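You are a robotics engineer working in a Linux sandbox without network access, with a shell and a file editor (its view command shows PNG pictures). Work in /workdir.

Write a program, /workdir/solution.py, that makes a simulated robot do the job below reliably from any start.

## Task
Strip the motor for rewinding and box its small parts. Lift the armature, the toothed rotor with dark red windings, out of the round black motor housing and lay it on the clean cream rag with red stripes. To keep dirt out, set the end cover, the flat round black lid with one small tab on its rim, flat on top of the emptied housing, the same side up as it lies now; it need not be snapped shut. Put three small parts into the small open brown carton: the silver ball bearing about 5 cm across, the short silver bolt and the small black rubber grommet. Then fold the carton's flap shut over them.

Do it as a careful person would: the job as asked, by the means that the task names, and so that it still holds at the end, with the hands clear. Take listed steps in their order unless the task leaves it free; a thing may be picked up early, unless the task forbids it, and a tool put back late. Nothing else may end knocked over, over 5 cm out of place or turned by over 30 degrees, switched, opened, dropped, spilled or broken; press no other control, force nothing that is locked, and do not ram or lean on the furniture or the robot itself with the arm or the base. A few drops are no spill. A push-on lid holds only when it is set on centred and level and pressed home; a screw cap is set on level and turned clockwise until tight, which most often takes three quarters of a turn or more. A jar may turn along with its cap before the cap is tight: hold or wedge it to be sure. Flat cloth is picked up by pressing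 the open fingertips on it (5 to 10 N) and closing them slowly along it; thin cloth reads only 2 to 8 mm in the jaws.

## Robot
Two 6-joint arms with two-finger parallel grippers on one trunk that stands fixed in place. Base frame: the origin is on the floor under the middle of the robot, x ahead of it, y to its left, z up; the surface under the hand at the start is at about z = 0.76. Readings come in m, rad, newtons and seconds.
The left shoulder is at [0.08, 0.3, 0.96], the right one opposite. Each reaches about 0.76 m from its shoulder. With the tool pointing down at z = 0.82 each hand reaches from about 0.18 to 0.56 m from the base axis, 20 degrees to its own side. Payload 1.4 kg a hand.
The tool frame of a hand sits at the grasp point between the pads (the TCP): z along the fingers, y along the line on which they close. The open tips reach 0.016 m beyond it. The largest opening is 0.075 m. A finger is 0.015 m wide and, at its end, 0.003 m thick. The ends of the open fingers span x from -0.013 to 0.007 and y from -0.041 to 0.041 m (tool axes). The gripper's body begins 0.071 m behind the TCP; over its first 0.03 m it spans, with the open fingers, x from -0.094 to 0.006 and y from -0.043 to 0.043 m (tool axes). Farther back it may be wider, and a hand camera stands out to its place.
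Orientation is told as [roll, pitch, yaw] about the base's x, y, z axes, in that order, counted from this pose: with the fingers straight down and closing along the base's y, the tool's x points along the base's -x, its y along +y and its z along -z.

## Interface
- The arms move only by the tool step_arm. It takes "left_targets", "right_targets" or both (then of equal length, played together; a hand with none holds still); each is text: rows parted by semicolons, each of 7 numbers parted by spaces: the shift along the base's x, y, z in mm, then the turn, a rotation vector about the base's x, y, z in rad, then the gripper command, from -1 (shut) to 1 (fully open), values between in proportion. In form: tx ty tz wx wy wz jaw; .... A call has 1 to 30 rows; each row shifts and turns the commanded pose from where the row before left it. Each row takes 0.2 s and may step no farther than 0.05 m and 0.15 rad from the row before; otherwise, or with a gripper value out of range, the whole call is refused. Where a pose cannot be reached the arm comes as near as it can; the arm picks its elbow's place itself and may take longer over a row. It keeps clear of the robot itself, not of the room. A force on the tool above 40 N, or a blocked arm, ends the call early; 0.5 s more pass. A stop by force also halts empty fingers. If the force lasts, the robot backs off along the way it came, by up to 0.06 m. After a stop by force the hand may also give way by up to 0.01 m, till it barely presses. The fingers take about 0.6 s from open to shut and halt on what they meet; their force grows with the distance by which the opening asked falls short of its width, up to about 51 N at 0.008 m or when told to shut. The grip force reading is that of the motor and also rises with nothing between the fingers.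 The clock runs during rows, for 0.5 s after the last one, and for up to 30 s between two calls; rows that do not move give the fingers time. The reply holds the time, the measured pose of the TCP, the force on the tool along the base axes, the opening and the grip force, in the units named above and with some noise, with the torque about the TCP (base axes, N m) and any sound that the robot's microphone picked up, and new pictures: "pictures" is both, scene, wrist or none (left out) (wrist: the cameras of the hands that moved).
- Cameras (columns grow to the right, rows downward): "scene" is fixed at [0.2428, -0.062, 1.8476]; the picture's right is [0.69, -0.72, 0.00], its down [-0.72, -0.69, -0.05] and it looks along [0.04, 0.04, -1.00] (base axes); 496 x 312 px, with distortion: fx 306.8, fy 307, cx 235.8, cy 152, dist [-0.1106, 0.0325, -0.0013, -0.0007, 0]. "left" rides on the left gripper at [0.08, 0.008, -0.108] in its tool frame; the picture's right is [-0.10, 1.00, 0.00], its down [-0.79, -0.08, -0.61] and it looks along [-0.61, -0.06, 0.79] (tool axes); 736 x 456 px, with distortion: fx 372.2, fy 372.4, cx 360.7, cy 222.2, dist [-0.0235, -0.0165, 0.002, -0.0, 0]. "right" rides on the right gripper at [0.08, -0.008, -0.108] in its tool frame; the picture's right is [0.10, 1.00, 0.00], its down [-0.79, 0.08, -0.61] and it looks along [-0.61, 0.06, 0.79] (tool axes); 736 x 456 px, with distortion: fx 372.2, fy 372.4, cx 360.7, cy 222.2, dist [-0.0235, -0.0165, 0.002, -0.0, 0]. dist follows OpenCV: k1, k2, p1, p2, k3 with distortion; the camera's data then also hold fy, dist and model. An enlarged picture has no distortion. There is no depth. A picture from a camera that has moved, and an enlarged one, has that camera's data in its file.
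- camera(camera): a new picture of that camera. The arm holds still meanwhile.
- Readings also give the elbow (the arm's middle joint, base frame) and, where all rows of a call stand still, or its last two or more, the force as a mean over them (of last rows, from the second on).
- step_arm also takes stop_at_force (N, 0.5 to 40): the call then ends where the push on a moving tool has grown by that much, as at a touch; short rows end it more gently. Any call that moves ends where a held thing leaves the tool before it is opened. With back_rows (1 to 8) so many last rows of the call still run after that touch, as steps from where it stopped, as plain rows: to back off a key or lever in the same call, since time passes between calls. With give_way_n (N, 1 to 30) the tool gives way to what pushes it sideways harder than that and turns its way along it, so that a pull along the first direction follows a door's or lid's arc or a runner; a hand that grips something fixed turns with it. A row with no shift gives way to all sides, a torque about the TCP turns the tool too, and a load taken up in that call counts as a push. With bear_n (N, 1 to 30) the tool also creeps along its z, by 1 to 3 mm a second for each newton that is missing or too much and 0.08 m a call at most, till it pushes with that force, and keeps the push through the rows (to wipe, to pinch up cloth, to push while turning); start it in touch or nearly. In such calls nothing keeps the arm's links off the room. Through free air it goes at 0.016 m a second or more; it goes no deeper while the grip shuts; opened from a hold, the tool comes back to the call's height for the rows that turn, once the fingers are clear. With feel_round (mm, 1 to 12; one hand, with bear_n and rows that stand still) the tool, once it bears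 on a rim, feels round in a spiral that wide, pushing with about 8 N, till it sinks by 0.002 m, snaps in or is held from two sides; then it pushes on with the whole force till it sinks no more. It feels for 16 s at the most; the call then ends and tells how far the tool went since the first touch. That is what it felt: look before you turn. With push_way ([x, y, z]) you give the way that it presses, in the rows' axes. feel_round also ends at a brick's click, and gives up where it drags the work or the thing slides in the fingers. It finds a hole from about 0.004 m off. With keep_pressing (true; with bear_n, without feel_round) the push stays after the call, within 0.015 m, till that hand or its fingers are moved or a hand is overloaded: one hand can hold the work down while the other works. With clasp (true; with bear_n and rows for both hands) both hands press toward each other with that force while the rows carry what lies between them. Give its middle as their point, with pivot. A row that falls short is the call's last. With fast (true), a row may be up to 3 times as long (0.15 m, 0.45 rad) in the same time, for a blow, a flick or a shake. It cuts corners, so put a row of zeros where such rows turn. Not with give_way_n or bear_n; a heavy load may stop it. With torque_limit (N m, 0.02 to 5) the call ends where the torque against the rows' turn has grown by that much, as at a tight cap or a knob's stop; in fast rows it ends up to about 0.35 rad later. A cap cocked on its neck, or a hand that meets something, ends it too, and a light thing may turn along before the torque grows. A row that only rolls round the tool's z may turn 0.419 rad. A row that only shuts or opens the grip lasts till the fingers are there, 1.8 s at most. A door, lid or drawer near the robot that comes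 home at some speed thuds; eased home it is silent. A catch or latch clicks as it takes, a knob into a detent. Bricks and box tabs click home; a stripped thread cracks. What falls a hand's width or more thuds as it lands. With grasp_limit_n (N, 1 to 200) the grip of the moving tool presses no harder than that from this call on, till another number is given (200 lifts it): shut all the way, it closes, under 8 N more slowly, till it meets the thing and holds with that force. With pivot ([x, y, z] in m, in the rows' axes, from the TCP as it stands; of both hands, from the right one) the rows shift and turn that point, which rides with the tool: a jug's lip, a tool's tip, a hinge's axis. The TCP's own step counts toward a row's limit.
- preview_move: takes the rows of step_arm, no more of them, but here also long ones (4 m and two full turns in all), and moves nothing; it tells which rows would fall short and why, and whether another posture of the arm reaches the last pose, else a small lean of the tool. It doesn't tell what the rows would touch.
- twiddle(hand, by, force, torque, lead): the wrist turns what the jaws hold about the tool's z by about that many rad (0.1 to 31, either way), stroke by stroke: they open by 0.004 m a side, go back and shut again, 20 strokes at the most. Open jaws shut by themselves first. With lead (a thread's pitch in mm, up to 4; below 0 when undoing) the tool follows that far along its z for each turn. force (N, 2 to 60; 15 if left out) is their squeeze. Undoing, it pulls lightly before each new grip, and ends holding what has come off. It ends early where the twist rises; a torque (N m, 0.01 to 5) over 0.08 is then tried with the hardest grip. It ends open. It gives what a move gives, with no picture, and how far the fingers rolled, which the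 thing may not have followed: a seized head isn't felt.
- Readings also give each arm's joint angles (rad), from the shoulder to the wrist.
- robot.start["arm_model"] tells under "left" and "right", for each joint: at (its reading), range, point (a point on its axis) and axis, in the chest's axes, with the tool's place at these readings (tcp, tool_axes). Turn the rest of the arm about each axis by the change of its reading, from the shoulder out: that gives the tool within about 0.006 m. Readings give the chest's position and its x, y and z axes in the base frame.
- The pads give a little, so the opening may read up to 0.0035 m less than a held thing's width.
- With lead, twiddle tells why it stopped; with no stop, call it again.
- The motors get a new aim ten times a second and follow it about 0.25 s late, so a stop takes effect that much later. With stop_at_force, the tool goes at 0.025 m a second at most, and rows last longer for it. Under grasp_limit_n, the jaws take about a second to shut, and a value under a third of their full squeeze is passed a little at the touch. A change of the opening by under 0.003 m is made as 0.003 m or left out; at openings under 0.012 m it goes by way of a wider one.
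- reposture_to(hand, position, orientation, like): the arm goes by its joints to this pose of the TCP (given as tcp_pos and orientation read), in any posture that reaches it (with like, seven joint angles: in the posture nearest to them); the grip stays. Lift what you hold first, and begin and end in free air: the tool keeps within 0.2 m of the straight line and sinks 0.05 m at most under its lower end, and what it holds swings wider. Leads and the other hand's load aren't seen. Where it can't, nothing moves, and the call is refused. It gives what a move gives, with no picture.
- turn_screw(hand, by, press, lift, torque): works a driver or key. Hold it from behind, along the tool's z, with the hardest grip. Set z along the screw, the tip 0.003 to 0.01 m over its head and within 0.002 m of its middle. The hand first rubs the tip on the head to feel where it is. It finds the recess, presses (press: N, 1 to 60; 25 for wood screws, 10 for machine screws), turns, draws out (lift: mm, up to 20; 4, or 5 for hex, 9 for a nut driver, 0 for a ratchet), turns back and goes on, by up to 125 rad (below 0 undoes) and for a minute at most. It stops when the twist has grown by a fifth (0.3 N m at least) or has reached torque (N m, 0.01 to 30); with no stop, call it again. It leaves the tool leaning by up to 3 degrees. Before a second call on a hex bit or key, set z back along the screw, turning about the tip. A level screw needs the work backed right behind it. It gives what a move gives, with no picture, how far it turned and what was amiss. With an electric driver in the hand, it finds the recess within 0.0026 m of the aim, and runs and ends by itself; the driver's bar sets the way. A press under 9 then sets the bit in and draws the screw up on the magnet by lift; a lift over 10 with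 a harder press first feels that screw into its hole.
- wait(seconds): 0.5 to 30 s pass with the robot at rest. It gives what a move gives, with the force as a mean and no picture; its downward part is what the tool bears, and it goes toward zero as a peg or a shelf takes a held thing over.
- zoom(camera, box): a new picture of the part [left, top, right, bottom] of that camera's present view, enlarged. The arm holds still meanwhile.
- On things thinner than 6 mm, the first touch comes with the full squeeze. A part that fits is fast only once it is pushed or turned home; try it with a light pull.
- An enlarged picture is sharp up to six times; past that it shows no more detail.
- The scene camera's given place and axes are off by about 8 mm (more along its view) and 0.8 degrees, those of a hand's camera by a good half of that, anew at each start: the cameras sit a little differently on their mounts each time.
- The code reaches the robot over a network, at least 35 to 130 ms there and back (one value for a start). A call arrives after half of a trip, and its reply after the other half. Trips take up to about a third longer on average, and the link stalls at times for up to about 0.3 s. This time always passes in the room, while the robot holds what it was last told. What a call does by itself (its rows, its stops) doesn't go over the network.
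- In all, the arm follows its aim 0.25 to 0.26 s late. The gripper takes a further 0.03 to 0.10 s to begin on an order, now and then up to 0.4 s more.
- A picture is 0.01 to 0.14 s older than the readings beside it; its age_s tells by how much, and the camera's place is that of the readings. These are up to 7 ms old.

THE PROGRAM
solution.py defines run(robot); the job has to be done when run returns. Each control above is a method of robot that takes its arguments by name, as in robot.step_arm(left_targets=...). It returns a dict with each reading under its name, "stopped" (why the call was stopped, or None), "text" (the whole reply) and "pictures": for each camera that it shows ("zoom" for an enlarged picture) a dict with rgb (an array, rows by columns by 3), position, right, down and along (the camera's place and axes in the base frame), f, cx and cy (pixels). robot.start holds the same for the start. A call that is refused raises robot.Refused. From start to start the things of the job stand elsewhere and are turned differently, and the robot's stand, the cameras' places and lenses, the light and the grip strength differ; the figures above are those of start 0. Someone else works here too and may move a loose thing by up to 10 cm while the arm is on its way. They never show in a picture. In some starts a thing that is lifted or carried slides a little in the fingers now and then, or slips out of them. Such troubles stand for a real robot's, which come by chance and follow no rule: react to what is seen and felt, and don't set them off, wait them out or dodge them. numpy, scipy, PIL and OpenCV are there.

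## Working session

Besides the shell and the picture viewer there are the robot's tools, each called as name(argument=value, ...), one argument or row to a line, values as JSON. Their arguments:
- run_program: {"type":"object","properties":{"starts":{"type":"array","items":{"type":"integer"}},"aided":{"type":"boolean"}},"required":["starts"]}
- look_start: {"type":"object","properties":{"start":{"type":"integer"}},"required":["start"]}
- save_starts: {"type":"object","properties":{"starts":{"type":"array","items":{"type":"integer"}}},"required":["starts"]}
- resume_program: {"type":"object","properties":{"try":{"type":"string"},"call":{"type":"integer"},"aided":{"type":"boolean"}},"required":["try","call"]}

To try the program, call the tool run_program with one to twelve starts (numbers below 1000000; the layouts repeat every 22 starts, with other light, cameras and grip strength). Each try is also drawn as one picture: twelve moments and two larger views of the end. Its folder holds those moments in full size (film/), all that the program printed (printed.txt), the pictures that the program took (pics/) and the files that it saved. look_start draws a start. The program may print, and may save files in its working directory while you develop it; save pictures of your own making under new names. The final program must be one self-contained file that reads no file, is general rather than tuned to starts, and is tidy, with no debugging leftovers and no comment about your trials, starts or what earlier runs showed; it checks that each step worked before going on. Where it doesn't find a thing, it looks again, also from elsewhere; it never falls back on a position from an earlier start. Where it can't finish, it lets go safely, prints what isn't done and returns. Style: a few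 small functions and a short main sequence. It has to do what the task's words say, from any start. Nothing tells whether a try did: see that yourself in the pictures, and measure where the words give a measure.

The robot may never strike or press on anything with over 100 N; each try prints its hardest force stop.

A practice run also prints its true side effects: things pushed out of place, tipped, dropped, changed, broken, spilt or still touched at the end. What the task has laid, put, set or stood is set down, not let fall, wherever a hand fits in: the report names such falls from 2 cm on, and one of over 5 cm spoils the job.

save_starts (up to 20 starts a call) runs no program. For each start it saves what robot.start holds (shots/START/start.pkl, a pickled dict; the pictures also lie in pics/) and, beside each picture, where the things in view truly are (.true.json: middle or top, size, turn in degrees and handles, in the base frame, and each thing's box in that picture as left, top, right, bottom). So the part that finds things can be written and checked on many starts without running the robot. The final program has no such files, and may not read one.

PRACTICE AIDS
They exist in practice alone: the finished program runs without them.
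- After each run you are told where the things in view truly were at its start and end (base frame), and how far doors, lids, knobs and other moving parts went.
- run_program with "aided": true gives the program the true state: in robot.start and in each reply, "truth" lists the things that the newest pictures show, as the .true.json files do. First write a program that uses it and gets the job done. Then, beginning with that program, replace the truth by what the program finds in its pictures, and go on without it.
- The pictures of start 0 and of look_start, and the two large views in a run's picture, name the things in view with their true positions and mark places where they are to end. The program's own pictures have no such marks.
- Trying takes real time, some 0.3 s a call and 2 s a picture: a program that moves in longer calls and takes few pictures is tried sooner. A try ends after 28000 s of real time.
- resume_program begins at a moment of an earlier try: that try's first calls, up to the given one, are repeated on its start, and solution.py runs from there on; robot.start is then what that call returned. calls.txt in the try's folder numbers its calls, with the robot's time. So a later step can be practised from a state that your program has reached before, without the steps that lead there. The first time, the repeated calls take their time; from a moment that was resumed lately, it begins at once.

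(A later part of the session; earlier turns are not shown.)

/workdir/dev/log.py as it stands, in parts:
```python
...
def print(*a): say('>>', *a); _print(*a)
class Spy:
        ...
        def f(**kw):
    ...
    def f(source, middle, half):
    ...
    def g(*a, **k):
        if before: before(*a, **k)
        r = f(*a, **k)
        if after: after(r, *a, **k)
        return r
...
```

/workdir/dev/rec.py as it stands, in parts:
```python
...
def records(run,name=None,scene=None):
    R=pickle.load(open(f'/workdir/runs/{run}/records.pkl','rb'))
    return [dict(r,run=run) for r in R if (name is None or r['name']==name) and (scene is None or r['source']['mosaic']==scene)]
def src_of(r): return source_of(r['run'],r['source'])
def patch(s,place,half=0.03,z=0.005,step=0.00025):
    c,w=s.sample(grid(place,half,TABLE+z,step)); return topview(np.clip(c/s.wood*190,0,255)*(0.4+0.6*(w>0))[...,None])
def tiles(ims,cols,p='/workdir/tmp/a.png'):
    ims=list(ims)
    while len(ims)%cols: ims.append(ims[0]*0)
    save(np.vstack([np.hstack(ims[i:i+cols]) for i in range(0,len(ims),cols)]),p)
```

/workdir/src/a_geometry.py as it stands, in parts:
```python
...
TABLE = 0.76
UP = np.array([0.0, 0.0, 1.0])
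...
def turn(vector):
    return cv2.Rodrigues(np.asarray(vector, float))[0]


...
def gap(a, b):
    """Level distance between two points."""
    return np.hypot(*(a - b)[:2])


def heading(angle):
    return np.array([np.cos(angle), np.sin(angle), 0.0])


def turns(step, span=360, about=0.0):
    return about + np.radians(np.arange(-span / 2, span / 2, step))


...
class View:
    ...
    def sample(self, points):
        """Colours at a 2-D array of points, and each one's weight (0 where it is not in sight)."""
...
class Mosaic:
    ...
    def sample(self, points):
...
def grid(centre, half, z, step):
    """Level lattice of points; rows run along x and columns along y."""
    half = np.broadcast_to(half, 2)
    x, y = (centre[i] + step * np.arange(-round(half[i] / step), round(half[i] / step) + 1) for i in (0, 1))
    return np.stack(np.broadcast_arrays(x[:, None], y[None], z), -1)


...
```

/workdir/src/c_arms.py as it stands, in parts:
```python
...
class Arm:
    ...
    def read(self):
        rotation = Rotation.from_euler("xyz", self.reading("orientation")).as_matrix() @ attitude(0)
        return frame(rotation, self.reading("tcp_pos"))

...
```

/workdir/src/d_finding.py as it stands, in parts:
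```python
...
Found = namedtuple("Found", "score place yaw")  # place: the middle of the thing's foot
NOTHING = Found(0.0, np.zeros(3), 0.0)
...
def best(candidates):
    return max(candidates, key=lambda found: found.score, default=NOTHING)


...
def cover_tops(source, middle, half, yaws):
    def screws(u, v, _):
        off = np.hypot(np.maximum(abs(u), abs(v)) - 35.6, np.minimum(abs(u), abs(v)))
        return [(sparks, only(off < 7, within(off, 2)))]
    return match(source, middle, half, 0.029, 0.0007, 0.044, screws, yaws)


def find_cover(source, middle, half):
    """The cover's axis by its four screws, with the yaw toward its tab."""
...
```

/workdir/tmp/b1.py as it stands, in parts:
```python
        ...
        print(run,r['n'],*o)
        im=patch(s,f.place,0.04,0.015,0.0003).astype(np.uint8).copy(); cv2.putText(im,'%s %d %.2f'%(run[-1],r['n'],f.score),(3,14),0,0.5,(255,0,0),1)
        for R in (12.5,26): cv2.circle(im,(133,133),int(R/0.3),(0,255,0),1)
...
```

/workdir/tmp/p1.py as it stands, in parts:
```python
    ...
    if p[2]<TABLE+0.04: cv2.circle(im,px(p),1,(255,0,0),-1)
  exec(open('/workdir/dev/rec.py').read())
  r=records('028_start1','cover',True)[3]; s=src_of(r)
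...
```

run_program(
  starts=[1,2,6,7,9,10,12,14,15,16],
  aided=true,
)

```text
start 1: the program ran to its end; ended at 534 s after 390 calls; force stops 0; side effects: none; picture: runs/029_start1/film.png
truly, at the start (base frame, m): motor armature middle [0.48, 0.18, 0.797], turned -90.0 degrees; clean cream rag middle [0.423, 0.388, 0.761], its own corners [[0.316, 0.485, 0.761], [0.325, 0.288, 0.761], [0.523, 0.295, 0.762], [0.515, 0.492, 0.761]], 100% lying open; motor end cover middle [0.521, 0.0, 0.774], turned -90.0 degrees; motor housing middle [0.48, 0.174, 0.783], turned -90.0 degrees; old bearing middle [0.321, 0.185, 0.767], turned -121.0 degrees; small open carton middle [0.324, -0.103, 0.817], turned 101.0 degrees; rubber grommet middle [0.395, 0.009, 0.771], turned -77.0 degrees; short bolt middle [0.394, 0.071, 0.764], turned 155.0 degrees; carton flap middle [0.258, -0.116, 0.881], turned to 11.7 degrees (shut 180.0, open 0.0); compressor shaft middle [0.654, 0.297, 0.904], turned to -0.0 degrees (shut 0.0, open 360.0); air-con compressor middle [0.672, 0.295, 0.833], turned -90.0 degrees; small pry bar middle [0.725, 0.241, 0.767], turned 4.0 degrees; small spanner middle [0.76, 0.188, 0.765], turned -30.0 degrees; grey screwdriver middle [0.698, 0.011, 0.776], turned -13.0 degrees; small hex key middle [0.765, 0.165, 0.766], turned -92.0 degrees; extension bar middle [0.698, 0.051, 0.768], turned -22.0 degrees
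truly, at the end (base frame, m): motor armature middle [0.417, 0.388, 0.794], turned -60.0 degrees; clean cream rag middle [0.423, 0.388, 0.761], its own corners [[0.316, 0.485, 0.761], [0.325, 0.288, 0.761], [0.523, 0.295, 0.762], [0.515, 0.492, 0.761]], 100% lying open; motor end cover middle [0.485, 0.18, 0.82], turned -90.0 degrees; motor housing middle [0.473, 0.174, 0.783], turned -90.0 degrees; small open carton middle [0.322, -0.105, 0.817], turned 104.0 degrees; carton flap middle [0.305, -0.11, 0.876], turned to 180.0 degrees (shut 180.0, open 0.0); vice jaw middle [0.43, -0.768, 0.83], slid to -0.0 (shut 0.0, open 0.08); six-hundred-millimetre wiper pack middle [0.263, 0.952, 1.07], turned 0.0 degrees; vice screw bar middle [0.43, -0.843, 0.806], turned to -0.0 degrees (shut 0.0, open 200.0)
truly, parts that move: carton flap turns from 180 (shut) to 0 (open) degrees: 11.7 at the start, 11.7 to 180 on the way, 180 at the end; compressor shaft turns from 0 (shut) to 360 (open) degrees: -0 at the start, -0 to -0 on the way, -0 at the end; vice jaw slides from 0 (shut) to 80 (open) mm: -0 at the start, -0 to -0 on the way, -0 at the end; compressor pulley seat turns from 0 (shut) to 360 (open) degrees: 0 at the start, 0 to 0 on the way, 0 at the end; vice screw bar turns from 0 (shut) to 200 (open) degrees: -0 at the start, -0 to -0 on the way, -0 at the end
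Setback: the carton is not where it was.
The job is done.
cpu 105

start 2: the program ran to its end; ended at 799 s after 427 calls; force stops 0; side effects: none; picture: runs/029_start2/film.png
truly, at the start (base frame, m): motor armature middle [0.48, 0.23, 0.797], turned -90.0 degrees; clean cream rag middle [0.423, 0.438, 0.761], its own corners [[0.316, 0.535, 0.761], [0.325, 0.338, 0.761], [0.523, 0.345, 0.762], [0.515, 0.542, 0.761]], 100% lying open; motor end cover middle [0.461, 0.004, 0.774], turned 180.0 degrees; motor housing middle [0.48, 0.224, 0.783], turned -90.0 degrees; old bearing middle [0.333, 0.287, 0.767], turned 124.0 degrees; small open carton middle [0.402, -0.218, 0.817], turned 5.0 degrees; rubber grommet middle [0.38, 0.01, 0.771], turned -144.0 degrees; carton flap middle [0.396, -0.151, 0.881], turned to 11.7 degrees (shut 180.0, open 0.0); compressor shaft middle [0.654, 0.347, 0.904], turned to -0.0 degrees (shut 0.0, open 360.0); air-con compressor middle [0.672, 0.345, 0.833], turned -90.0 degrees; small pry bar middle [0.725, 0.291, 0.767], turned 4.0 degrees; grey screwdriver middle [0.698, 0.061, 0.776], turned -13.0 degrees; extension bar middle [0.698, 0.101, 0.768], turned -22.0 degrees; small spanner middle [0.76, 0.238, 0.765], turned -30.0 degrees; small hex key middle [0.765, 0.215, 0.766], turned -92.0 degrees; medium hex key middle [0.729, 0.151, 0.766], turned -160.0 degrees
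truly, at the end (base frame, m): motor armature middle [0.422, 0.439, 0.793], turned -89.0 degrees; clean cream rag middle [0.423, 0.438, 0.761], its own corners [[0.316, 0.535, 0.761], [0.325, 0.338, 0.761], [0.523, 0.345, 0.762], [0.515, 0.542, 0.761]], 100% lying open; motor end cover middle [0.461, 0.004, 0.774], turned 180.0 degrees; motor housing middle [0.478, 0.225, 0.783], turned -90.0 degrees; old bearing middle [0.333, 0.287, 0.767], turned 124.0 degrees; small open carton middle [0.402, -0.218, 0.817], turned 5.0 degrees; rubber grommet middle [0.38, 0.01, 0.771], turned -144.0 degrees; short bolt middle [0.309, 0.12, 0.764], turned 138.0 degrees; carton flap middle [0.396, -0.151, 0.881], turned to 11.7 degrees (shut 180.0, open 0.0); vice jaw middle [0.43, -0.718, 0.83], slid to -0.0 (shut 0.0, open 0.08); vice screw bar middle [0.43, -0.793, 0.806], turned to -0.0 degrees (shut 0.0, open 200.0)
truly, parts that move: carton flap turns from 180 (shut) to 0 (open) degrees: 11.7 at the start, 11.7 to 11.7 on the way, 11.7 at the end; compressor shaft turns from 0 (shut) to 360 (open) degrees: -0 at the start, -0 to -0 on the way, -0 at the end; vice jaw slides from 0 (shut) to 80 (open) mm: -0 at the start, -0 to -0 on the way, -0 at the end; compressor pulley seat turns from 0 (shut) to 360 (open) degrees: 0 at the start, 0 to 0 on the way, 0 at the end; vice screw bar turns from 0 (shut) to 200 (open) degrees: -0 at the start, -0 to -0 on the way, -0 at the end
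Setback: the cover is not where it was.
Setback: the cover is not where it was.
Setback: the cover is not where it was.
Setback: the cover is not in sight.
Setback: the cover is not in sight.
Setback: the cover is not in sight.
Setback: the cover is not in sight.
Not done: set the cover on the housing; put the bearing, the bolt and the grommet into the carton; fold the flap shut.
cpu 345

start 6: the program ran to its end; ended at 837 s after 701 calls; force stops 0; side effects: none; picture: runs/029_start6/film.png
truly, at the start (base frame, m): motor armature middle [0.48, 0.23, 0.797], turned -90.0 degrees; clean cream rag middle [0.423, 0.438, 0.761], its own corners [[0.316, 0.535, 0.761], [0.325, 0.338, 0.761], [0.523, 0.345, 0.762], [0.515, 0.542, 0.761]], 100% lying open; motor end cover middle [0.438, 0.054, 0.774], turned -171.0 degrees; motor housing middle [0.48, 0.224, 0.783], turned -90.0 degrees; old bearing middle [0.371, 0.208, 0.767], turned -2.0 degrees; small open carton middle [0.42, -0.124, 0.817], turned -94.0 degrees; rubber grommet middle [0.314, 0.087, 0.771], turned -163.0 degrees; short bolt middle [0.447, 0.14, 0.764], turned -1.0 degrees; carton flap middle [0.487, -0.128, 0.881], turned to 11.7 degrees (shut 180.0, open 0.0); compressor shaft middle [0.654, 0.347, 0.904], turned to -0.0 degrees (shut 0.0, open 360.0); compressor pulley seat middle [0.654, 0.347, 0.863], turned to 0.0 degrees (shut 0.0, open 360.0); air-con compressor middle [0.672, 0.345, 0.833], turned -90.0 degrees; small pry bar middle [0.725, 0.291, 0.767], turned 4.0 degrees; grey screwdriver middle [0.698, 0.061, 0.776], turned -13.0 degrees; extension bar middle [0.698, 0.101, 0.768], turned -22.0 degrees; small spanner middle [0.76, 0.238, 0.765], turned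 -30.0 degrees
truly, at the end (base frame, m): motor armature middle [0.421, 0.437, 0.794], turned -90.0 degrees; clean cream rag middle [0.423, 0.438, 0.761], its own corners [[0.316, 0.535, 0.761], [0.325, 0.338, 0.761], [0.523, 0.345, 0.762], [0.515, 0.542, 0.761]], 100% lying open; motor end cover middle [0.481, 0.218, 0.82], turned -171.0 degrees; motor housing middle [0.478, 0.225, 0.783], turned -90.0 degrees; old bearing middle [0.424, -0.122, 0.771], turned 55.0 degrees; small open carton middle [0.421, -0.123, 0.817], turned -92.0 degrees; rubber grommet middle [0.435, -0.117, 0.79], turned -42.0 degrees; short bolt middle [0.426, -0.165, 0.768], turned -85.0 degrees; carton flap middle [0.439, -0.124, 0.876], turned to 180.0 degrees (shut 180.0, open 0.0); vice jaw middle [0.43, -0.718, 0.83], slid to -0.0 (shut 0.0, open 0.08); vice screw bar middle [0.43, -0.793, 0.806], turned to -0.0 degrees (shut 0.0, open 200.0)
truly, parts that move: carton flap turns from 180 (shut) to 0 (open) degrees: 11.7 at the start, 11.7 to 180 on the way, 180 at the end; compressor shaft turns from 0 (shut) to 360 (open) degrees: -0 at the start, -0 to -0 on the way, -0 at the end; compressor pulley seat turns from 0 (shut) to 360 (open) degrees: 0 at the start, 0 to 0 on the way, 0 at the end; vice jaw slides from 0 (shut) to 80 (open) mm: -0 at the start, -0 to -0 on the way, -0 at the end; vice screw bar turns from 0 (shut) to 200 (open) degrees: -0 at the start, -0 to -0 on the way, -0 at the end
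Setback: the bearing is not where it was.
Setback: the bearing is not where it was.
Setback: the carton is not where it was.
Setback: the fingers missed the bolt.
Setback: the carton is not where it was.
Setback: the carton is not where it was.
The job is done.
cpu 168

start 7: the program ran to its end; ended at 554 s after 428 calls; force stops 0; side effects: none; picture: runs/029_start7/film.png
truly, at the start (base frame, m): motor armature middle [0.43, 0.23, 0.797], turned -90.0 degrees; clean cream rag middle [0.373, 0.438, 0.761], its own corners [[0.266, 0.535, 0.761], [0.275, 0.338, 0.761], [0.473, 0.345, 0.762], [0.465, 0.542, 0.761]], 100% lying open; motor end cover middle [0.471, 0.05, 0.774], turned -90.0 degrees; motor housing middle [0.43, 0.224, 0.783], turned -90.0 degrees; old bearing middle [0.257, 0.299, 0.767], turned 37.0 degrees; small open carton middle [0.388, -0.13, 0.817], turned 155.0 degrees; rubber grommet middle [0.287, 0.112, 0.771], turned -16.0 degrees; carton flap middle [0.36, -0.191, 0.881], turned to 11.7 degrees (shut 180.0, open 0.0); compressor shaft middle [0.604, 0.347, 0.904], turned to -0.0 degrees (shut 0.0, open 360.0); air-con compressor middle [0.622, 0.345, 0.833], turned -90.0 degrees; small pry bar middle [0.675, 0.291, 0.767], turned 4.0 degrees; grey screwdriver middle [0.648, 0.061, 0.776], turned -13.0 degrees; extension bar middle [0.648, 0.101, 0.768], turned -22.0 degrees; small spanner middle [0.71, 0.238, 0.765], turned -30.0 degrees; small hex key middle [0.715, 0.215, 0.766], turned -92.0 degrees; medium hex key middle [0.679, 0.151, 0.766], turned -160.0 degrees
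truly, at the end (base frame, m): motor armature middle [0.371, 0.439, 0.793], turned -90.0 degrees; clean cream rag middle [0.373, 0.438, 0.761], its own corners [[0.266, 0.535, 0.761], [0.275, 0.338, 0.761], [0.473, 0.345, 0.762], [0.465, 0.542, 0.761]], 100% lying open; motor end cover middle [0.441, 0.231, 0.82], turned -90.0 degrees; motor housing middle [0.43, 0.226, 0.783], turned -90.0 degrees; old bearing middle [0.372, -0.127, 0.771], turned 56.0 degrees; small open carton middle [0.387, -0.131, 0.817], turned 156.0 degrees; carton flap middle [0.38, -0.146, 0.876], turned to 180.0 degrees (shut 180.0, open 0.0); vice jaw middle [0.38, -0.718, 0.83], slid to -0.0 (shut 0.0, open 0.08); vice screw bar middle [0.38, -0.793, 0.806], turned to -0.0 degrees (shut 0.0, open 200.0)
truly, parts that move: carton flap turns from 180 (shut) to 0 (open) degrees: 11.7 at the start, 11.7 to 180 on the way, 180 at the end; compressor shaft turns from 0 (shut) to 360 (open) degrees: -0 at the start, -0 to -0 on the way, -0 at the end; compressor pulley seat turns from 0 (shut) to 360 (open) degrees: 0 at the start, 0 to 0 on the way, 0 at the end; vice screw bar turns from 0 (shut) to 200 (open) degrees: -0 at the start, -0 to -0 on the way, -0 at the end; vice jaw slides from 0 (shut) to 80 (open) mm: -0 at the start, -0 to -0 on the way, -0 at the end
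Setback: the bearing is not where it was.
Setback: the grommet is not where it was.
The job is done.
cpu 117

start 9: the program ran to its end; ended at 792 s after 425 calls; force stops 0; side effects: none; picture: runs/029_start9/film.png
truly, at the start (base frame, m): motor armature middle [0.48, 0.23, 0.797], turned -90.0 degrees; clean cream rag middle [0.423, 0.438, 0.761], its own corners [[0.316, 0.535, 0.761], [0.325, 0.338, 0.761], [0.523, 0.345, 0.762], [0.515, 0.542, 0.761]], 100% lying open; motor end cover middle [0.521, 0.05, 0.774], turned -90.0 degrees; motor housing middle [0.48, 0.224, 0.783], turned -90.0 degrees; old bearing middle [0.298, 0.201, 0.767], turned 126.0 degrees; small open carton middle [0.411, -0.139, 0.817], turned -85.0 degrees; rubber grommet middle [0.306, 0.014, 0.771], turned -110.0 degrees; short bolt middle [0.369, 0.175, 0.764], turned -111.0 degrees; carton flap middle [0.478, -0.133, 0.881], turned to 11.7 degrees (shut 180.0, open 0.0); compressor shaft middle [0.654, 0.347, 0.904], turned to -0.0 degrees (shut 0.0, open 360.0); air-con compressor middle [0.672, 0.345, 0.833], turned -90.0 degrees; small pry bar middle [0.725, 0.291, 0.767], turned 4.0 degrees; grey screwdriver middle [0.698, 0.061, 0.776], turned -13.0 degrees; extension bar middle [0.698, 0.101, 0.768], turned -22.0 degrees; small spanner middle [0.76, 0.238, 0.765], turned -30.0 degrees; small hex key middle [0.765, 0.215, 0.766], turned -92.0 degrees
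truly, at the end (base frame, m): motor armature middle [0.418, 0.437, 0.794], turned -90.0 degrees; clean cream rag middle [0.423, 0.438, 0.761], its own corners [[0.316, 0.535, 0.761], [0.325, 0.338, 0.761], [0.523, 0.345, 0.762], [0.515, 0.542, 0.761]], 100% lying open; motor end cover middle [0.521, 0.05, 0.774], turned -90.0 degrees; motor housing middle [0.479, 0.225, 0.783], turned -90.0 degrees; old bearing middle [0.298, 0.201, 0.767], turned 126.0 degrees; small open carton middle [0.411, -0.139, 0.817], turned -85.0 degrees; rubber grommet middle [0.306, 0.014, 0.771], turned -110.0 degrees; short bolt middle [0.369, 0.175, 0.764], turned -111.0 degrees; carton flap middle [0.478, -0.133, 0.881], turned to 11.7 degrees (shut 180.0, open 0.0); vice jaw middle [0.43, -0.718, 0.83], slid to -0.0 (shut 0.0, open 0.08); vice screw bar middle [0.43, -0.793, 0.806], turned to -0.0 degrees (shut 0.0, open 200.0); six-hundred-millimetre wiper pack middle [0.263, 1.002, 1.07], turned 0.0 degrees
truly, parts that move: carton flap turns from 180 (shut) to 0 (open) degrees: 11.7 at the start, 11.7 to 11.7 on the way, 11.7 at the end; compressor shaft turns from 0 (shut) to 360 (open) degrees: -0 at the start, -0 to -0 on the way, -0 at the end; vice jaw slides from 0 (shut) to 80 (open) mm: -0 at the start, -0 to -0 on the way, -0 at the end; compressor pulley seat turns from 0 (shut) to 360 (open) degrees: 0 at the start, 0 to 0 on the way, 0 at the end; vice screw bar turns from 0 (shut) to 200 (open) degrees: -0 at the start, -0 to -0 on the way, -0 at the end
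Setback: the cover is not where it was.
Setback: the cover is not where it was.
Setback: the cover is not where it was.
Setback: the cover is not in sight.
Setback: the cover is not in sight.
Setback: the cover is not in sight.
Setback: the cover is not in sight.
Not done: set the cover on the housing; put the bearing, the bolt and the grommet into the carton; fold the flap shut.
cpu 414

start 10: the program ran to its end; ended at 476 s after 386 calls; force stops 0; side effects: none; picture: runs/029_start10/film.png
truly, at the start (base frame, m): motor armature middle [0.48, 0.23, 0.797], turned -90.0 degrees; clean cream rag middle [0.423, 0.438, 0.761], its own corners [[0.316, 0.535, 0.761], [0.325, 0.338, 0.761], [0.523, 0.345, 0.762], [0.515, 0.542, 0.761]], 100% lying open; motor end cover middle [0.521, 0.05, 0.774], turned -90.0 degrees; motor housing middle [0.48, 0.224, 0.783], turned -90.0 degrees; old bearing middle [0.311, 0.164, 0.767], turned -11.0 degrees; small open carton middle [0.356, -0.098, 0.817], turned 122.0 degrees; rubber grommet middle [0.372, 0.131, 0.771], turned 168.0 degrees; carton flap middle [0.299, -0.133, 0.881], turned to 11.7 degrees (shut 180.0, open 0.0); compressor shaft middle [0.654, 0.347, 0.904], turned to -0.0 degrees (shut 0.0, open 360.0); compressor pulley seat middle [0.654, 0.347, 0.863], turned to 0.0 degrees (shut 0.0, open 360.0); air-con compressor middle [0.672, 0.345, 0.833], turned -90.0 degrees; small pry bar middle [0.725, 0.291, 0.767], turned 4.0 degrees; grey screwdriver middle [0.698, 0.061, 0.776], turned -13.0 degrees; extension bar middle [0.698, 0.101, 0.768], turned -22.0 degrees; small spanner middle [0.76, 0.238, 0.765], turned -30.0 degrees; small hex key middle [0.765, 0.215, 0.766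], turned -92.0 degrees
truly, at the end (base frame, m): motor armature middle [0.419, 0.436, 0.794], turned -90.0 degrees; clean cream rag middle [0.423, 0.438, 0.761], its own corners [[0.316, 0.535, 0.761], [0.325, 0.338, 0.761], [0.523, 0.345, 0.762], [0.515, 0.542, 0.761]], 100% lying open; motor end cover middle [0.492, 0.231, 0.82], turned -90.0 degrees; motor housing middle [0.48, 0.226, 0.783], turned -90.0 degrees; small open carton middle [0.354, -0.098, 0.817], turned 121.0 degrees; rubber grommet middle [0.336, -0.072, 0.775], turned 95.0 degrees; short bolt middle [0.36, -0.109, 0.768], turned 97.0 degrees; carton flap middle [0.339, -0.107, 0.876], turned to 180.0 degrees (shut 180.0, open 0.0); vice jaw middle [0.43, -0.718, 0.83], slid to -0.0 (shut 0.0, open 0.08); vice screw bar middle [0.43, -0.793, 0.806], turned to -0.0 degrees (shut 0.0, open 200.0)
truly, parts that move: carton flap turns from 180 (shut) to 0 (open) degrees: 11.7 at the start, 11.7 to 180 on the way, 180 at the end; compressor shaft turns from 0 (shut) to 360 (open) degrees: -0 at the start, -0 to -0 on the way, -0 at the end; compressor pulley seat turns from 0 (shut) to 360 (open) degrees: 0 at the start, 0 to 0 on the way, 0 at the end; vice jaw slides from 0 (shut) to 80 (open) mm: -0 at the start, -0 to -0 on the way, -0 at the end; vice screw bar turns from 0 (shut) to 200 (open) degrees: -0 at the start, -0 to -0 on the way, -0 at the end
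The job is done.
cpu 105

start 12: the program ran to its end; ended at 1418 s after 933 calls; force stops 0; side effects: none; picture: runs/029_start12/film.png
truly, at the start (base frame, m): motor armature middle [0.43, 0.23, 0.797], turned -90.0 degrees; clean cream rag middle [0.373, 0.438, 0.761], its own corners [[0.266, 0.535, 0.761], [0.275, 0.338, 0.761], [0.473, 0.345, 0.762], [0.465, 0.542, 0.761]], 100% lying open; motor end cover middle [0.418, 0.065, 0.774], turned 3.0 degrees; motor housing middle [0.43, 0.224, 0.783], turned -90.0 degrees; old bearing middle [0.254, 0.282, 0.767], turned -85.0 degrees; small open carton middle [0.396, -0.222, 0.817], turned 168.0 degrees; rubber grommet middle [0.245, 0.087, 0.771], turned -128.0 degrees; short bolt middle [0.327, 0.164, 0.764], turned -80.0 degrees; carton flap middle [0.382, -0.288, 0.881], turned to 11.2 degrees (shut 180.0, open 0.0); air-con compressor middle [0.622, 0.345, 0.833], turned -90.0 degrees; small pry bar middle [0.675, 0.291, 0.767], turned 4.0 degrees; grey screwdriver middle [0.648, 0.061, 0.776], turned -13.0 degrees; extension bar middle [0.648, 0.101, 0.768], turned -22.0 degrees; small spanner middle [0.71, 0.238, 0.765], turned -30.0 degrees; small hex key middle [0.715, 0.215, 0.766], turned -92.0 degrees; medium hex key middle [0.679, 0.151, 0.766], turned -160.0 degrees
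truly, at the end (base frame, m): motor armature middle [0.367, 0.437, 0.794], turned -90.0 degrees; clean cream rag middle [0.373, 0.438, 0.761], its own corners [[0.266, 0.535, 0.761], [0.275, 0.338, 0.761], [0.473, 0.345, 0.762], [0.465, 0.542, 0.761]], 100% lying open; motor end cover middle [0.426, 0.241, 0.82], turned 4.0 degrees; motor housing middle [0.43, 0.225, 0.783], turned -90.0 degrees; old bearing middle [0.302, -0.032, 0.767], turned -92.0 degrees; small open carton middle [0.396, -0.222, 0.817], turned 168.0 degrees; rubber grommet middle [0.245, 0.087, 0.771], turned -128.0 degrees; short bolt middle [0.327, 0.164, 0.764], turned -80.0 degrees; carton flap middle [0.382, -0.288, 0.881], turned to 11.2 degrees (shut 180.0, open 0.0); vice jaw middle [0.38, -0.718, 0.83], slid to -0.0 (shut 0.0, open 0.08); vice screw bar middle [0.38, -0.793, 0.806], turned to -0.0 degrees (shut 0.0, open 200.0)
truly, parts that move: carton flap turns from 180 (shut) to 0 (open) degrees: 11.2 at the start, 11.2 to 11.2 on the way, 11.2 at the end; vice jaw slides from 0 (shut) to 80 (open) mm: -0 at the start, -0 to -0 on the way, -0 at the end; compressor shaft turns from 0 (shut) to 360 (open) degrees: -0 at the start, -0 to -0 on the way, -0 at the end; compressor pulley seat turns from 0 (shut) to 360 (open) degrees: 0 at the start, 0 to 0 on the way, 0 at the end; vice screw bar turns from 0 (shut) to 200 (open) degrees: -0 at the start, -0 to -0 on the way, -0 at the end
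Setback: the bearing is not where it was.
Setback: the bearing is not where it was.
Setback: the bearing is not where it was.
Setback: the bearing is not in sight.
Setback: the bearing is not in sight.
Setback: the bearing is not in sight.
Setback: the bearing is not in sight.
Setback: the bearing is not in sight.
Setback: the bearing is not in sight.
Setback: the bearing is not in sight.
Setback: the bearing is not in sight.
Setback: the bearing is not in sight.
Setback: the bearing is not in sight.
Setback: the bearing is not in sight.
Setback: the bearing is not in sight.
Not done: put the bearing, the bolt and the grommet into the carton; fold the flap shut.
cpu 256

start 14: the program ran to its end; ended at 707 s after 460 calls; force stops 0; side effects: none; picture: runs/029_start14/film.png
truly, at the start (base frame, m): motor armature middle [0.43, 0.18, 0.797], turned -90.0 degrees; clean cream rag middle [0.373, 0.388, 0.761], its own corners [[0.266, 0.485, 0.761], [0.275, 0.288, 0.761], [0.473, 0.295, 0.762], [0.465, 0.492, 0.761]], 100% lying open; motor end cover middle [0.388, -0.007, 0.774], turned 161.0 degrees; motor housing middle [0.43, 0.174, 0.783], turned -90.0 degrees; old bearing middle [0.285, 0.142, 0.767], turned 58.0 degrees; small open carton middle [0.403, -0.233, 0.817], turned 179.0 degrees; rubber grommet middle [0.365, 0.092, 0.771], turned -6.0 degrees; carton flap middle [0.402, -0.301, 0.879], turned to 8.0 degrees (shut 180.0, open 0.0); compressor shaft middle [0.604, 0.297, 0.904], turned to -0.0 degrees (shut 0.0, open 360.0); compressor pulley seat middle [0.604, 0.297, 0.863], turned to 0.0 degrees (shut 0.0, open 360.0); air-con compressor middle [0.622, 0.295, 0.833], turned -90.0 degrees; small pry bar middle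 [0.675, 0.241, 0.767], turned 4.0 degrees; small spanner middle [0.71, 0.188, 0.765], turned -30.0 degrees; small hex key middle [0.715, 0.165, 0.766], turned -92.0 degrees; ball-pein hammer middle [0.652, -0.11, 0.777], turned -25.0 degrees; extension bar middle [0.648, 0.051, 0.768], turned -22.0 degrees
truly, at the end (base frame, m): motor armature middle [0.37, 0.387, 0.793], turned -90.0 degrees; clean cream rag middle [0.373, 0.388, 0.761], its own corners [[0.266, 0.485, 0.761], [0.275, 0.288, 0.761], [0.473, 0.295, 0.762], [0.465, 0.492, 0.761]], 100% lying open; motor end cover middle [0.425, 0.171, 0.82], turned 162.0 degrees; motor housing middle [0.429, 0.176, 0.783], turned -90.0 degrees; old bearing middle [0.386, -0.233, 0.771], turned 34.0 degrees; small open carton middle [0.403, -0.233, 0.817], turned 179.0 degrees; rubber grommet middle [0.422, -0.255, 0.776], turned -121.0 degrees; short bolt middle [0.39, -0.229, 0.773], turned -93.0 degrees; carton flap middle [0.402, -0.251, 0.876], turned to 180.0 degrees (shut 180.0, open 0.0); vice jaw middle [0.38, -0.768, 0.83], slid to -0.0 (shut 0.0, open 0.08); vice screw bar middle [0.38, -0.843, 0.806], turned to -0.0 degrees (shut 0.0, open 200.0)
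truly, parts that move: carton flap turns from 180 (shut) to 0 (open) degrees: 8 at the start, 8 to 180 on the way, 180 at the end; compressor shaft turns from 0 (shut) to 360 (open) degrees: -0 at the start, -0 to -0 on the way, -0 at the end; compressor pulley seat turns from 0 (shut) to 360 (open) degrees: 0 at the start, 0 to 0 on the way, 0 at the end; vice screw bar turns from 0 (shut) to 200 (open) degrees: -0 at the start, -0 to -0 on the way, -0 at the end; vice jaw slides from 0 (shut) to 80 (open) mm: -0 at the start, -0 to -0 on the way, -0 at the end
Setback: the cover is not in sight.
Setback: the bearing is not where it was.
Setback: the bearing is not where it was.
The job is done.
cpu 205

start 15: the program ran to its end; ended at 442 s after 298 calls; force stops 0; side effects: none; picture: runs/029_start15/film.png
truly, at the start (base frame, m): motor armature middle [0.43, 0.23, 0.797], turned -90.0 degrees; clean cream rag middle [0.373, 0.438, 0.761], its own corners [[0.266, 0.535, 0.761], [0.275, 0.338, 0.761], [0.473, 0.345, 0.762], [0.465, 0.542, 0.761]], 100% lying open; motor end cover middle [0.471, 0.05, 0.774], turned -90.0 degrees; motor housing middle [0.43, 0.224, 0.783], turned -90.0 degrees; old bearing middle [0.306, 0.235, 0.767], turned -65.0 degrees; small open carton middle [0.307, -0.104, 0.817], turned -178.0 degrees; rubber grommet middle [0.257, 0.165, 0.771], turned 136.0 degrees; short bolt middle [0.431, 0.147, 0.764], turned -48.0 degrees; carton flap middle [0.309, -0.171, 0.881], turned to 11.7 degrees (shut 180.0, open 0.0); compressor shaft middle [0.604, 0.347, 0.904], turned to -0.0 degrees (shut 0.0, open 360.0); compressor pulley seat middle [0.604, 0.347, 0.863], turned to 0.0 degrees (shut 0.0, open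 360.0); air-con compressor middle [0.622, 0.345, 0.833], turned -90.0 degrees; small pry bar middle [0.675, 0.291, 0.767], turned 4.0 degrees; grey screwdriver middle [0.648, 0.061, 0.776], turned -13.0 degrees; extension bar middle [0.648, 0.101, 0.768], turned -22.0 degrees; small spanner middle [0.71, 0.238, 0.765], turned -30.0 degrees
truly, at the end (base frame, m): motor armature middle [0.368, 0.437, 0.794], turned -90.0 degrees; clean cream rag middle [0.373, 0.438, 0.761], its own corners [[0.266, 0.535, 0.761], [0.275, 0.338, 0.761], [0.473, 0.345, 0.762], [0.465, 0.542, 0.761]], 100% lying open; motor end cover middle [0.441, 0.231, 0.82], turned -89.0 degrees; motor housing middle [0.43, 0.225, 0.783], turned -90.0 degrees; small open carton middle [0.307, -0.104, 0.817], turned -178.0 degrees; short bolt middle [0.291, -0.104, 0.768], turned 7.0 degrees; carton flap middle [0.307, -0.121, 0.876], turned to 180.0 degrees (shut 180.0, open 0.0); vice jaw middle [0.38, -0.718, 0.83], slid to -0.0 (shut 0.0, open 0.08); vice screw bar middle [0.38, -0.793, 0.806], turned to -0.0 degrees (shut 0.0, open 200.0)
truly, parts that move: carton flap turns from 180 (shut) to 0 (open) degrees: 11.7 at the start, 11.7 to 180 on the way, 180 at the end; compressor shaft turns from 0 (shut) to 360 (open) degrees: -0 at the start, -0 to -0 on the way, -0 at the end; compressor pulley seat turns from 0 (shut) to 360 (open) degrees: 0 at the start, 0 to 0 on the way, 0 at the end; vice jaw slides from 0 (shut) to 80 (open) mm: -0 at the start, -0 to -0 on the way, -0 at the end; vice screw bar turns from 0 (shut) to 200 (open) degrees: -0 at the start, -0 to -0 on the way, -0 at the end
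The job is done.
cpu 89

start 16: the program ran to its end; ended at 437 s after 292 calls; force stops 0; side effects: none; picture: runs/029_start16/film.png
truly, at the start (base frame, m): motor armature middle [0.43, 0.23, 0.797], turned -90.0 degrees; clean cream rag middle [0.373, 0.438, 0.761], its own corners [[0.266, 0.535, 0.761], [0.275, 0.338, 0.761], [0.473, 0.345, 0.762], [0.465, 0.542, 0.761]], 100% lying open; motor end cover middle [0.398, 0.071, 0.774], turned -14.0 degrees; motor housing middle [0.43, 0.224, 0.783], turned -90.0 degrees; old bearing middle [0.325, 0.234, 0.767], turned -95.0 degrees; small open carton middle [0.328, -0.137, 0.817], turned -25.0 degrees; rubber grommet middle [0.253, -0.007, 0.771], turned 176.0 degrees; short bolt middle [0.345, 0.181, 0.764], turned -58.0 degrees; carton flap middle [0.357, -0.076, 0.881], turned to 11.7 degrees (shut 180.0, open 0.0); compressor shaft middle [0.604, 0.347, 0.904], turned to -0.0 degrees (shut 0.0, open 360.0); air-con compressor middle [0.622, 0.345, 0.833], turned -90.0 degrees; small pry bar middle [0.675, 0.291, 0.767], turned 4.0 degrees; grey screwdriver middle [0.648, 0.061, 0.776], turned -13.0 degrees; extension bar middle [0.648, 0.101, 0.768], turned -22.0 degrees; small spanner middle [0.71, 0.238, 0.765], turned -30.0 degrees; small hex key middle [0.715, 0.215, 0.766], turned -92.0 degrees
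truly, at the end (base frame, m): motor armature middle [0.368, 0.437, 0.794], turned -90.0 degrees; clean cream rag middle [0.373, 0.438, 0.761], its own corners [[0.266, 0.535, 0.761], [0.275, 0.338, 0.761], [0.473, 0.345, 0.762], [0.465, 0.542, 0.761]], 100% lying open; motor end cover middle [0.426, 0.241, 0.82], turned 17.0 degrees; motor housing middle [0.429, 0.225, 0.783], turned -90.0 degrees; old bearing middle [0.317, -0.132, 0.771], turned 139.0 degrees; small open carton middle [0.328, -0.137, 0.817], turned -25.0 degrees; rubber grommet middle [0.369, -0.136, 0.779], turned 121.0 degrees; carton flap middle [0.335, -0.121, 0.876], turned to 180.0 degrees (shut 180.0, open 0.0); vice jaw middle [0.38, -0.718, 0.83], slid to -0.0 (shut 0.0, open 0.08); vice screw bar middle [0.38, -0.793, 0.806], turned to -0.0 degrees (shut 0.0, open 200.0)
truly, parts that move: carton flap turns from 180 (shut) to 0 (open) degrees: 11.7 at the start, 11.7 to 180 on the way, 180 at the end; compressor shaft turns from 0 (shut) to 360 (open) degrees: -0 at the start, -0 to -0 on the way, -0 at the end; compressor pulley seat turns from 0 (shut) to 360 (open) degrees: 0 at the start, 0 to 0 on the way, 0 at the end; vice screw bar turns from 0 (shut) to 200 (open) degrees: -0 at the start, -0 to -0 on the way, -0 at the end; vice jaw slides from 0 (shut) to 80 (open) mm: -0 at the start, -0 to -0 on the way, -0 at the end
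The job is done.
cpu 90
```

```bash
cd /workdir; for i in 1 2 6 7 9 12 14; do echo == $i; grep -B3 -A1 Setback runs/029_start$i/log.txt | grep -v "^--" | grep -v PICK | cut -c1-150 | head -24; done
```

```text
== 1
[186  259] way right cost 0.90 slope 0.28 detail None joints [ 0.7   0.09  1.92  0.86  0.07 -1.03]
[188  263]    ~ bearing [324, 189, 768, -125.0, 0, None] -> [324, -102, 926, -89.0, 16, None]
[188  263]    right carton 0.00 [-316  105] -101
[188  263] >> Setback: the carton is not where it was.
[189  267] jaws 0 -> 0.0171 58.8 miss [-0.7 -1.3 -1.7] [-0.1  0.5 -0.2]
== 2
[135  179]    left cover 0.57 [2 3] 0
[137  181]    left cover 0.39 [1 0] 0
[137  181] >> Setback: the cover is not where it was.
[158  192] way left cost 0.58 slope 0.50 detail 0.0 joints [-0.69  1.01  1.12  0.69 -0.4   0.87]
[162  208]    left cover 0.59 [2 2] 0
[164  211]    left cover 0.39 [1 0] 0
[164  211] >> Setback: the cover is not where it was.
[185  222] way left cost 0.88 slope 0.50 detail 0.0 joints [-0.69  1.01  1.12  0.69 -0.4   0.87]
[189  238]    left cover 0.59 [2 2] 1
[191  240]    left cover 0.42 [ 9 -1] 10
[191  240] >> Setback: the cover is not where it was.
[211  252]    scene cover all ['0.71 (451,-1) -93']
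[211  252]    locate cover 1 False
[230  298]    locate cover 9 False
[249  354]    locate cover 18 False
[249  354] >> Setback: the cover is not in sight.
[265  354]    scene cover all ['0.71 (451,-1) -93']
[265  354]    locate cover 1 False
[284  430]    locate cover 9 False
[303  492]    locate cover 18 False
[303  492] >> Setback: the cover is not in sight.
[319  492]    scene cover all ['0.71 (451,-1) -93', '0.30 (439,-238) -183']
[319  492]    locate cover 1 False
[338  570]    locate cover 9 False
== 6
[179  230]    right bearing 0.87 [-3  3] 0
[182  233]    ~ bearing [371, 208, 767, -2.0, 0, 0] -> [382, 262, 767, -3.0, 0, None]
[182  233]    right bearing 0.29 [ 4 20] 0
[182  233] >> Setback: the bearing is not where it was.
[203  243]    scene cover near ['0.56 (0,0) -82']
[251  306]    right bearing 0.74 [0 2] 0
[254  309]    right bearing 0.48 [-3  2] 0
[254  309] >> Setback: the bearing is not where it was.
[275  318]    scene cover near ['0.56 (0,0) -82']
[289  343] way right cost 1.08 slope 0.36 detail None joints [ 0.41  0.46  1.44  1.23  0.36 -0.95]
[291  347]    ~ bearing [338, -6, 768, -4.0, 0, 0] -> [416, -124, 919, 55.0, 14, None]
[291  347]    right carton 0.58 [ 0 13] 184
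[291  347] >> Setback: the carton is not where it was.
[292  351] jaws 0 -> 0.0147 56.6 miss [-0.7 -2.  -4.8] [-0.6  0.5 -0.4]
[390  463] jaws 0 -> 0.0 44.0 miss [1.4 0.9 0.3] [ 0.1 -0.1 -0.2]
[391  463]    ~ bolt [447, 140, 764, -1.0, 8, 0] -> [453, 142, 764, -21.0, 8, None]
[392  465] jaws 0.028 -> 0.0281 0.1 miss [2.6 2.1 0.7] [ 0.4 -0.3 -0.3]
[392  465] >> Setback: the fingers missed the bolt.
[413  475]    scene cover near ['0.56 (0,0) -82']
[431  508] way right cost 0.75 slope 0.22 detail None joints [ 0.5   0.35  1.62  0.98  0.11 -0.96]
[433  513]    ~ bolt [455, 143, 766, -16.0, 21, None] -> [425, -124, 929, -90.0, 37, None]
[433  513]    right carton 0.00 [-404  131] 95
[433  513] >> Setback: the carton is not where it was.
[434  516] jaws 0 -> 0.008 56.6 miss [3.2 0.3 1. ] [-0.4 -0.1 -0.1]
== 7
[209  273] way right cost 0.00 slope 0.00 detail None joints [0.7  0.87 1.39 0.88 0.   1.39]
[212  288]    right bearing 0.49 [2 1] 0
[212  288] >> Setback: the bearing is not where it was.
[231  297] way right cost 0.00 slope 0.00 detail None joints [0.71 1.03 1.09 1.03 0.   1.41]
[332  434]    right grommet 0.71 [-1  2] 0
[335  438]    right grommet 0.57 [2 1] 0
[335  438] >> Setback: the grommet is not where it was.
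[353  448]    boxed? bearing Found(score=0.567441037563669, place=array([ 0.36, -0.13,  0.76]), yaw=0.0)
== 9
[134  164] way left cost 0.31 slope 0.50 detail 0.0 joints [-0.49  1.02  1.12  0.55  0.24 -0.46]
[137  177]    left cover 0.49 [-5  0] 0
[137  177] >> Setback: the cover is not where it was.
[158  185] way left cost 0.61 slope 0.50 detail 0.0 joints [-0.49  1.02  1.12  0.55  0.24 -0.46]
[161  199]    left cover 0.48 [-5  0] 0
[161  199] >> Setback: the cover is not where it was.
[182  207] way left cost 0.91 slope 0.50 detail 0.0 joints [-0.49  1.02  1.12  0.55  0.24 -0.46]
[185  220]    left cover 0.46 [-5 -1] 0
[185  220] >> Setback: the cover is not where it was.
[205  228]    scene cover all ['0.75 (494,57) 1', '0.37 (478,241) -153']
[205  228]    locate cover 1 False
[224  272]    locate cover 9 False
[243  333]    locate cover 18 False
[243  333] >> Setback: the cover is not in sight.
[260  333]    scene cover all ['0.74 (494,57) 1', '0.37 (478,241) -153']
[260  333]    locate cover 1 False
[279  408]    locate cover 9 False
[298  475]    locate cover 18 False
[298  475] >> Setback: the cover is not in sight.
[315  475]    scene cover all ['0.74 (494,57) 1', '0.38 (478,241) -153']
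[315  475]    locate cover 1 False
[334  552]    locate cover 9 False
[353  618]    locate cover 18 False
[353  618] >> Setback: the cover is not in sight.
== 12
[214  279]    right bearing 0.57 [1 0] 0
[217  282]    right bearing 0.31 [0 1] 0
[217  282] >> Setback: the bearing is not where it was.
[236  290] way right cost 0.00 slope 0.00 detail None joints [0.73 0.64 1.82 0.68 0.   1.42]
[239  303]    right bearing 0.56 [0 0] 0
[242  307]    right bearing 0.34 [0 1] 0
[242  307] >> Setback: the bearing is not where it was.
[261  315] way right cost 0.00 slope 0.00 detail None joints [0.71 0.58 1.93 0.63 0.   1.05]
[264  329]    right bearing 0.48 [1 0] 0
[264  329] >> Setback: the bearing is not where it was.
[282  336]    scene bearing all ['0.66 (296,-35) 0', '0.32 (666,-110) 0']
[282  336]    locate bearing 1 False
[301  380]    locate bearing 9 False
[320  419]    locate bearing 18 False
[320  419] >> Setback: the bearing is not in sight.
[335  419]    scene bearing all ['0.66 (296,-35) 0', '0.32 (666,-110) 0']
[335  419]    locate bearing 1 False
[354  469]    locate bearing 9 False
[373  508]    locate bearing 18 False
[373  508] >> Setback: the bearing is not in sight.
[388  508]    scene bearing all ['0.66 (296,-35) 0', '0.32 (666,-110) 0']
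[388  508]    locate bearing 1 False
[407  559]    locate bearing 9 False
[426  598]    locate bearing 18 False
== 14
[164  222]    locate cover 1 False
[183  270]    locate cover 9 False
[202  327]    locate cover 18 False
[202  327] >> Setback: the cover is not in sight.
[217  327]    scene cover near []
[240  420]    right bearing 0.65 [3 0] 0
[243  424]    right bearing 0.34 [-6  1] 0
[243  424] >> Setback: the bearing is not where it was.
[261  434]    scene cover near []
[266  454]    right bearing 0.59 [ 2 -1] 0
[269  458]    right bearing 0.40 [-3  1] 0
[269  458] >> Setback: the bearing is not where it was.
[287  467]    scene cover near []
```

```bash
cd /workdir; cat > tmp/v1.py <<'EOF'
exec(open('/workdir/dev/rec.py').read())
ims=[]
for run,name,z,half in [('029_start2','cover',0.029,0.06),('029_start9','cover',0.029,0.06),('029_start12','bearing',0.015,0.06),('029_start6','bearing',0.015,0.06),('029_start14','bearing',0.015,0.06),('029_start7','bearing',0.015,0.06)]:
    R=[r for r in records(run,name,False) if np.max(r['half'])<0.05 and (name!='bearing' or abs(r['middle'][2]-TABLE)<1e-4)]
    for r in R[:4]:
        s=src_of(r); f=Found(*r['found'][0]) if r['found'] else NOTHING
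        im=patch(s,r['middle'],half,z,0.0006).astype(np.uint8).copy()
        cv2.putText(im,'%s %d %.2f'%(run[9:],r['n'],f.score),(3,14),0,0.5,(255,0,0),1); ims.append(im)
tiles(ims,6)
EOF
python3 tmp/v1.py
```

```text
(no output)
```

View /workdir/tmp/a.png

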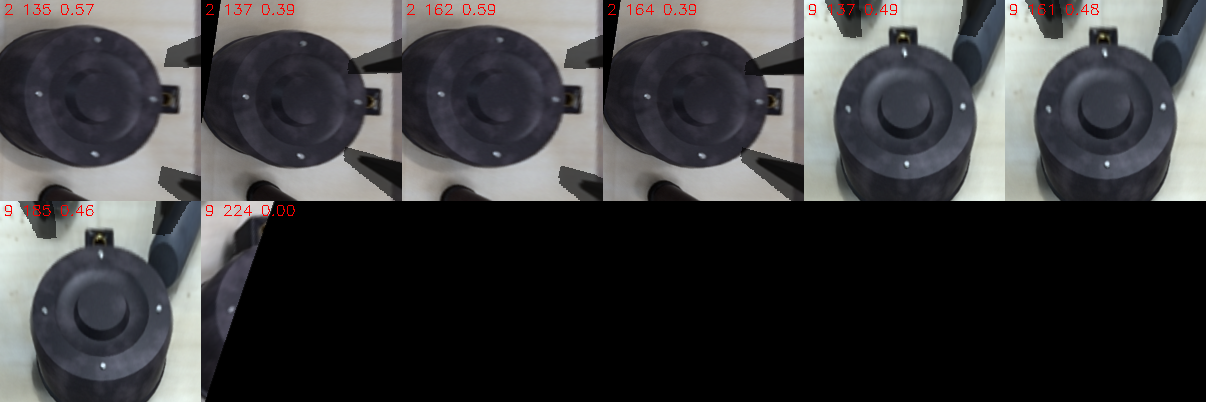

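```bash
cd /workdir; cat > tmp/c6.py <<'EOF'
exec(open('/workdir/dev/rec.py').read())
def spots(s,f,z=0.029):
    out=[]
    for k in range(4):
        P=grid(f.place+0.0356*heading(f.yaw+k*np.pi/2),0.0045,TABLE+z,0.0003); c,w=s.sample(P); g=c.mean(2); g=np.clip(g-np.percentile(g,60)-0.25*(g.max()-np.percentile(g,60)),0,None)
        out.append((P*g[...,None]).sum((0,1))/g.sum())
    out=np.array(out); return '%.1f %.1f'%(500*gap(out[0],out[2]),500*gap(out[1],out[3]))
for run in [f.split('/')[-2] for f in sorted(glob.glob('/workdir/runs/02[89]*/records.pkl'))]:
    r=records(run,'cover',True)[0]; s=src_of(r); f=best(find_cover(s,Found(*r['found'][0]).place,0.02)); o=['scene',spots(s,f)]
    for r in [r for r in records(run,'cover',False) if np.max(r['half'])<0.05][:2]:
        s=src_of(r); g=best(cover_tops(s,f.place,0.008,turns(1.5,9,f.yaw))); o+=['| %.2f'%g.score,spots(s,g),'(%.0f %.0f)'%tuple((g.place-f.place)@turn(UP*f.yaw)[:,:2]*1000)]
    print(run,'%d'%np.degrees(f.yaw),*o)
EOF
python3 tmp/c6.py; ls runs/029_start12/pics | grep right | sed -n 10,20p;  grep -n "pics\|right.png" runs/029_start12/calls.txt | head -3; sed -n 212,218p runs/029_start12/calls.txt | cut -c1-200
```

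```text
028_start0 -1 scene 36.1 36.2 | 0.72 35.5 36.2 (2 2) | 0.74 36.1 36.3 (2 2)
028_start1 0 scene 35.7 35.9 | 0.66 34.5 35.5 (1 1) | 0.69 34.3 35.2 (1 1)
028_start2 -93 scene 35.4 35.3 | 0.60 34.4 34.4 (-2 3) | 0.59 34.3 34.3 (-2 3)
028_start3 0 scene 35.7 36.0 | 0.75 34.9 35.6 (-1 1) | 0.66 34.8 35.4 (-1 1)
028_start4 -1 scene 36.0 36.0 | 0.66 34.9 35.3 (-3 -1) | 0.70 34.9 35.4 (-1 1)
028_start5 81 scene 36.0 36.0 | 0.77 36.2 36.1 (-1 1) | 0.76 36.6 36.1 (-1 1)
029_start1 0 scene 35.7 35.9 | 0.66 34.3 35.4 (-1 -1) | 0.68 34.1 35.0 (-1 0)
029_start10 0 scene 35.8 35.9 | 0.76 35.0 35.3 (-2 -1) | 0.64 34.5 35.0 (-2 1)
029_start12 91 scene 35.9 35.7 | 0.80 35.6 35.6 (2 -2) | 0.76 35.6 35.4 (-0 -1)
029_start14 -109 scene 35.9 35.9 | 0.77 35.7 35.7 (1 -1) | 0.76 35.6 35.7 (1 -1)
029_start15 0 scene 35.7 35.7 | 0.73 34.8 35.3 (-2 1) | 0.69 34.8 35.1 (-2 1)
029_start16 79 scene 35.9 35.8 | 0.79 36.0 35.8 (1 0) | 0.77 36.6 35.7 (1 0)
029_start2 -93 scene 35.5 35.2 | 0.58 34.4 34.4 (-3 2) | 0.39 33.7 35.2 (-3 3)
029_start6 -82 scene 35.8 35.7 | 0.70 35.6 35.1 (-1 -0) | 0.66 35.4 34.8 (-2 -0)
029_start7 -1 scene 35.5 35.5 | 0.59 34.3 34.8 (-3 -1) | 0.57 34.2 34.4 (-2 0)
029_start9 1 scene 35.4 35.6 | 0.48 33.3 34.4 (-5 -0) | 0.48 33.2 34.3 (-5 0)
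067_right.png
069_right.json
069_right.png
072_right.json
072_right.png
074_right.json
074_right.png
077_right.json
077_right.png
079_right.json
079_right.png
212 276.1 s step_arm
213 278.1 s step_arm
214 278.8 s step_arm
215 280.2 s step_arm
216 281.4 s step_arm
217 282.1 s step_arm
218 284.0 s step_arm
```

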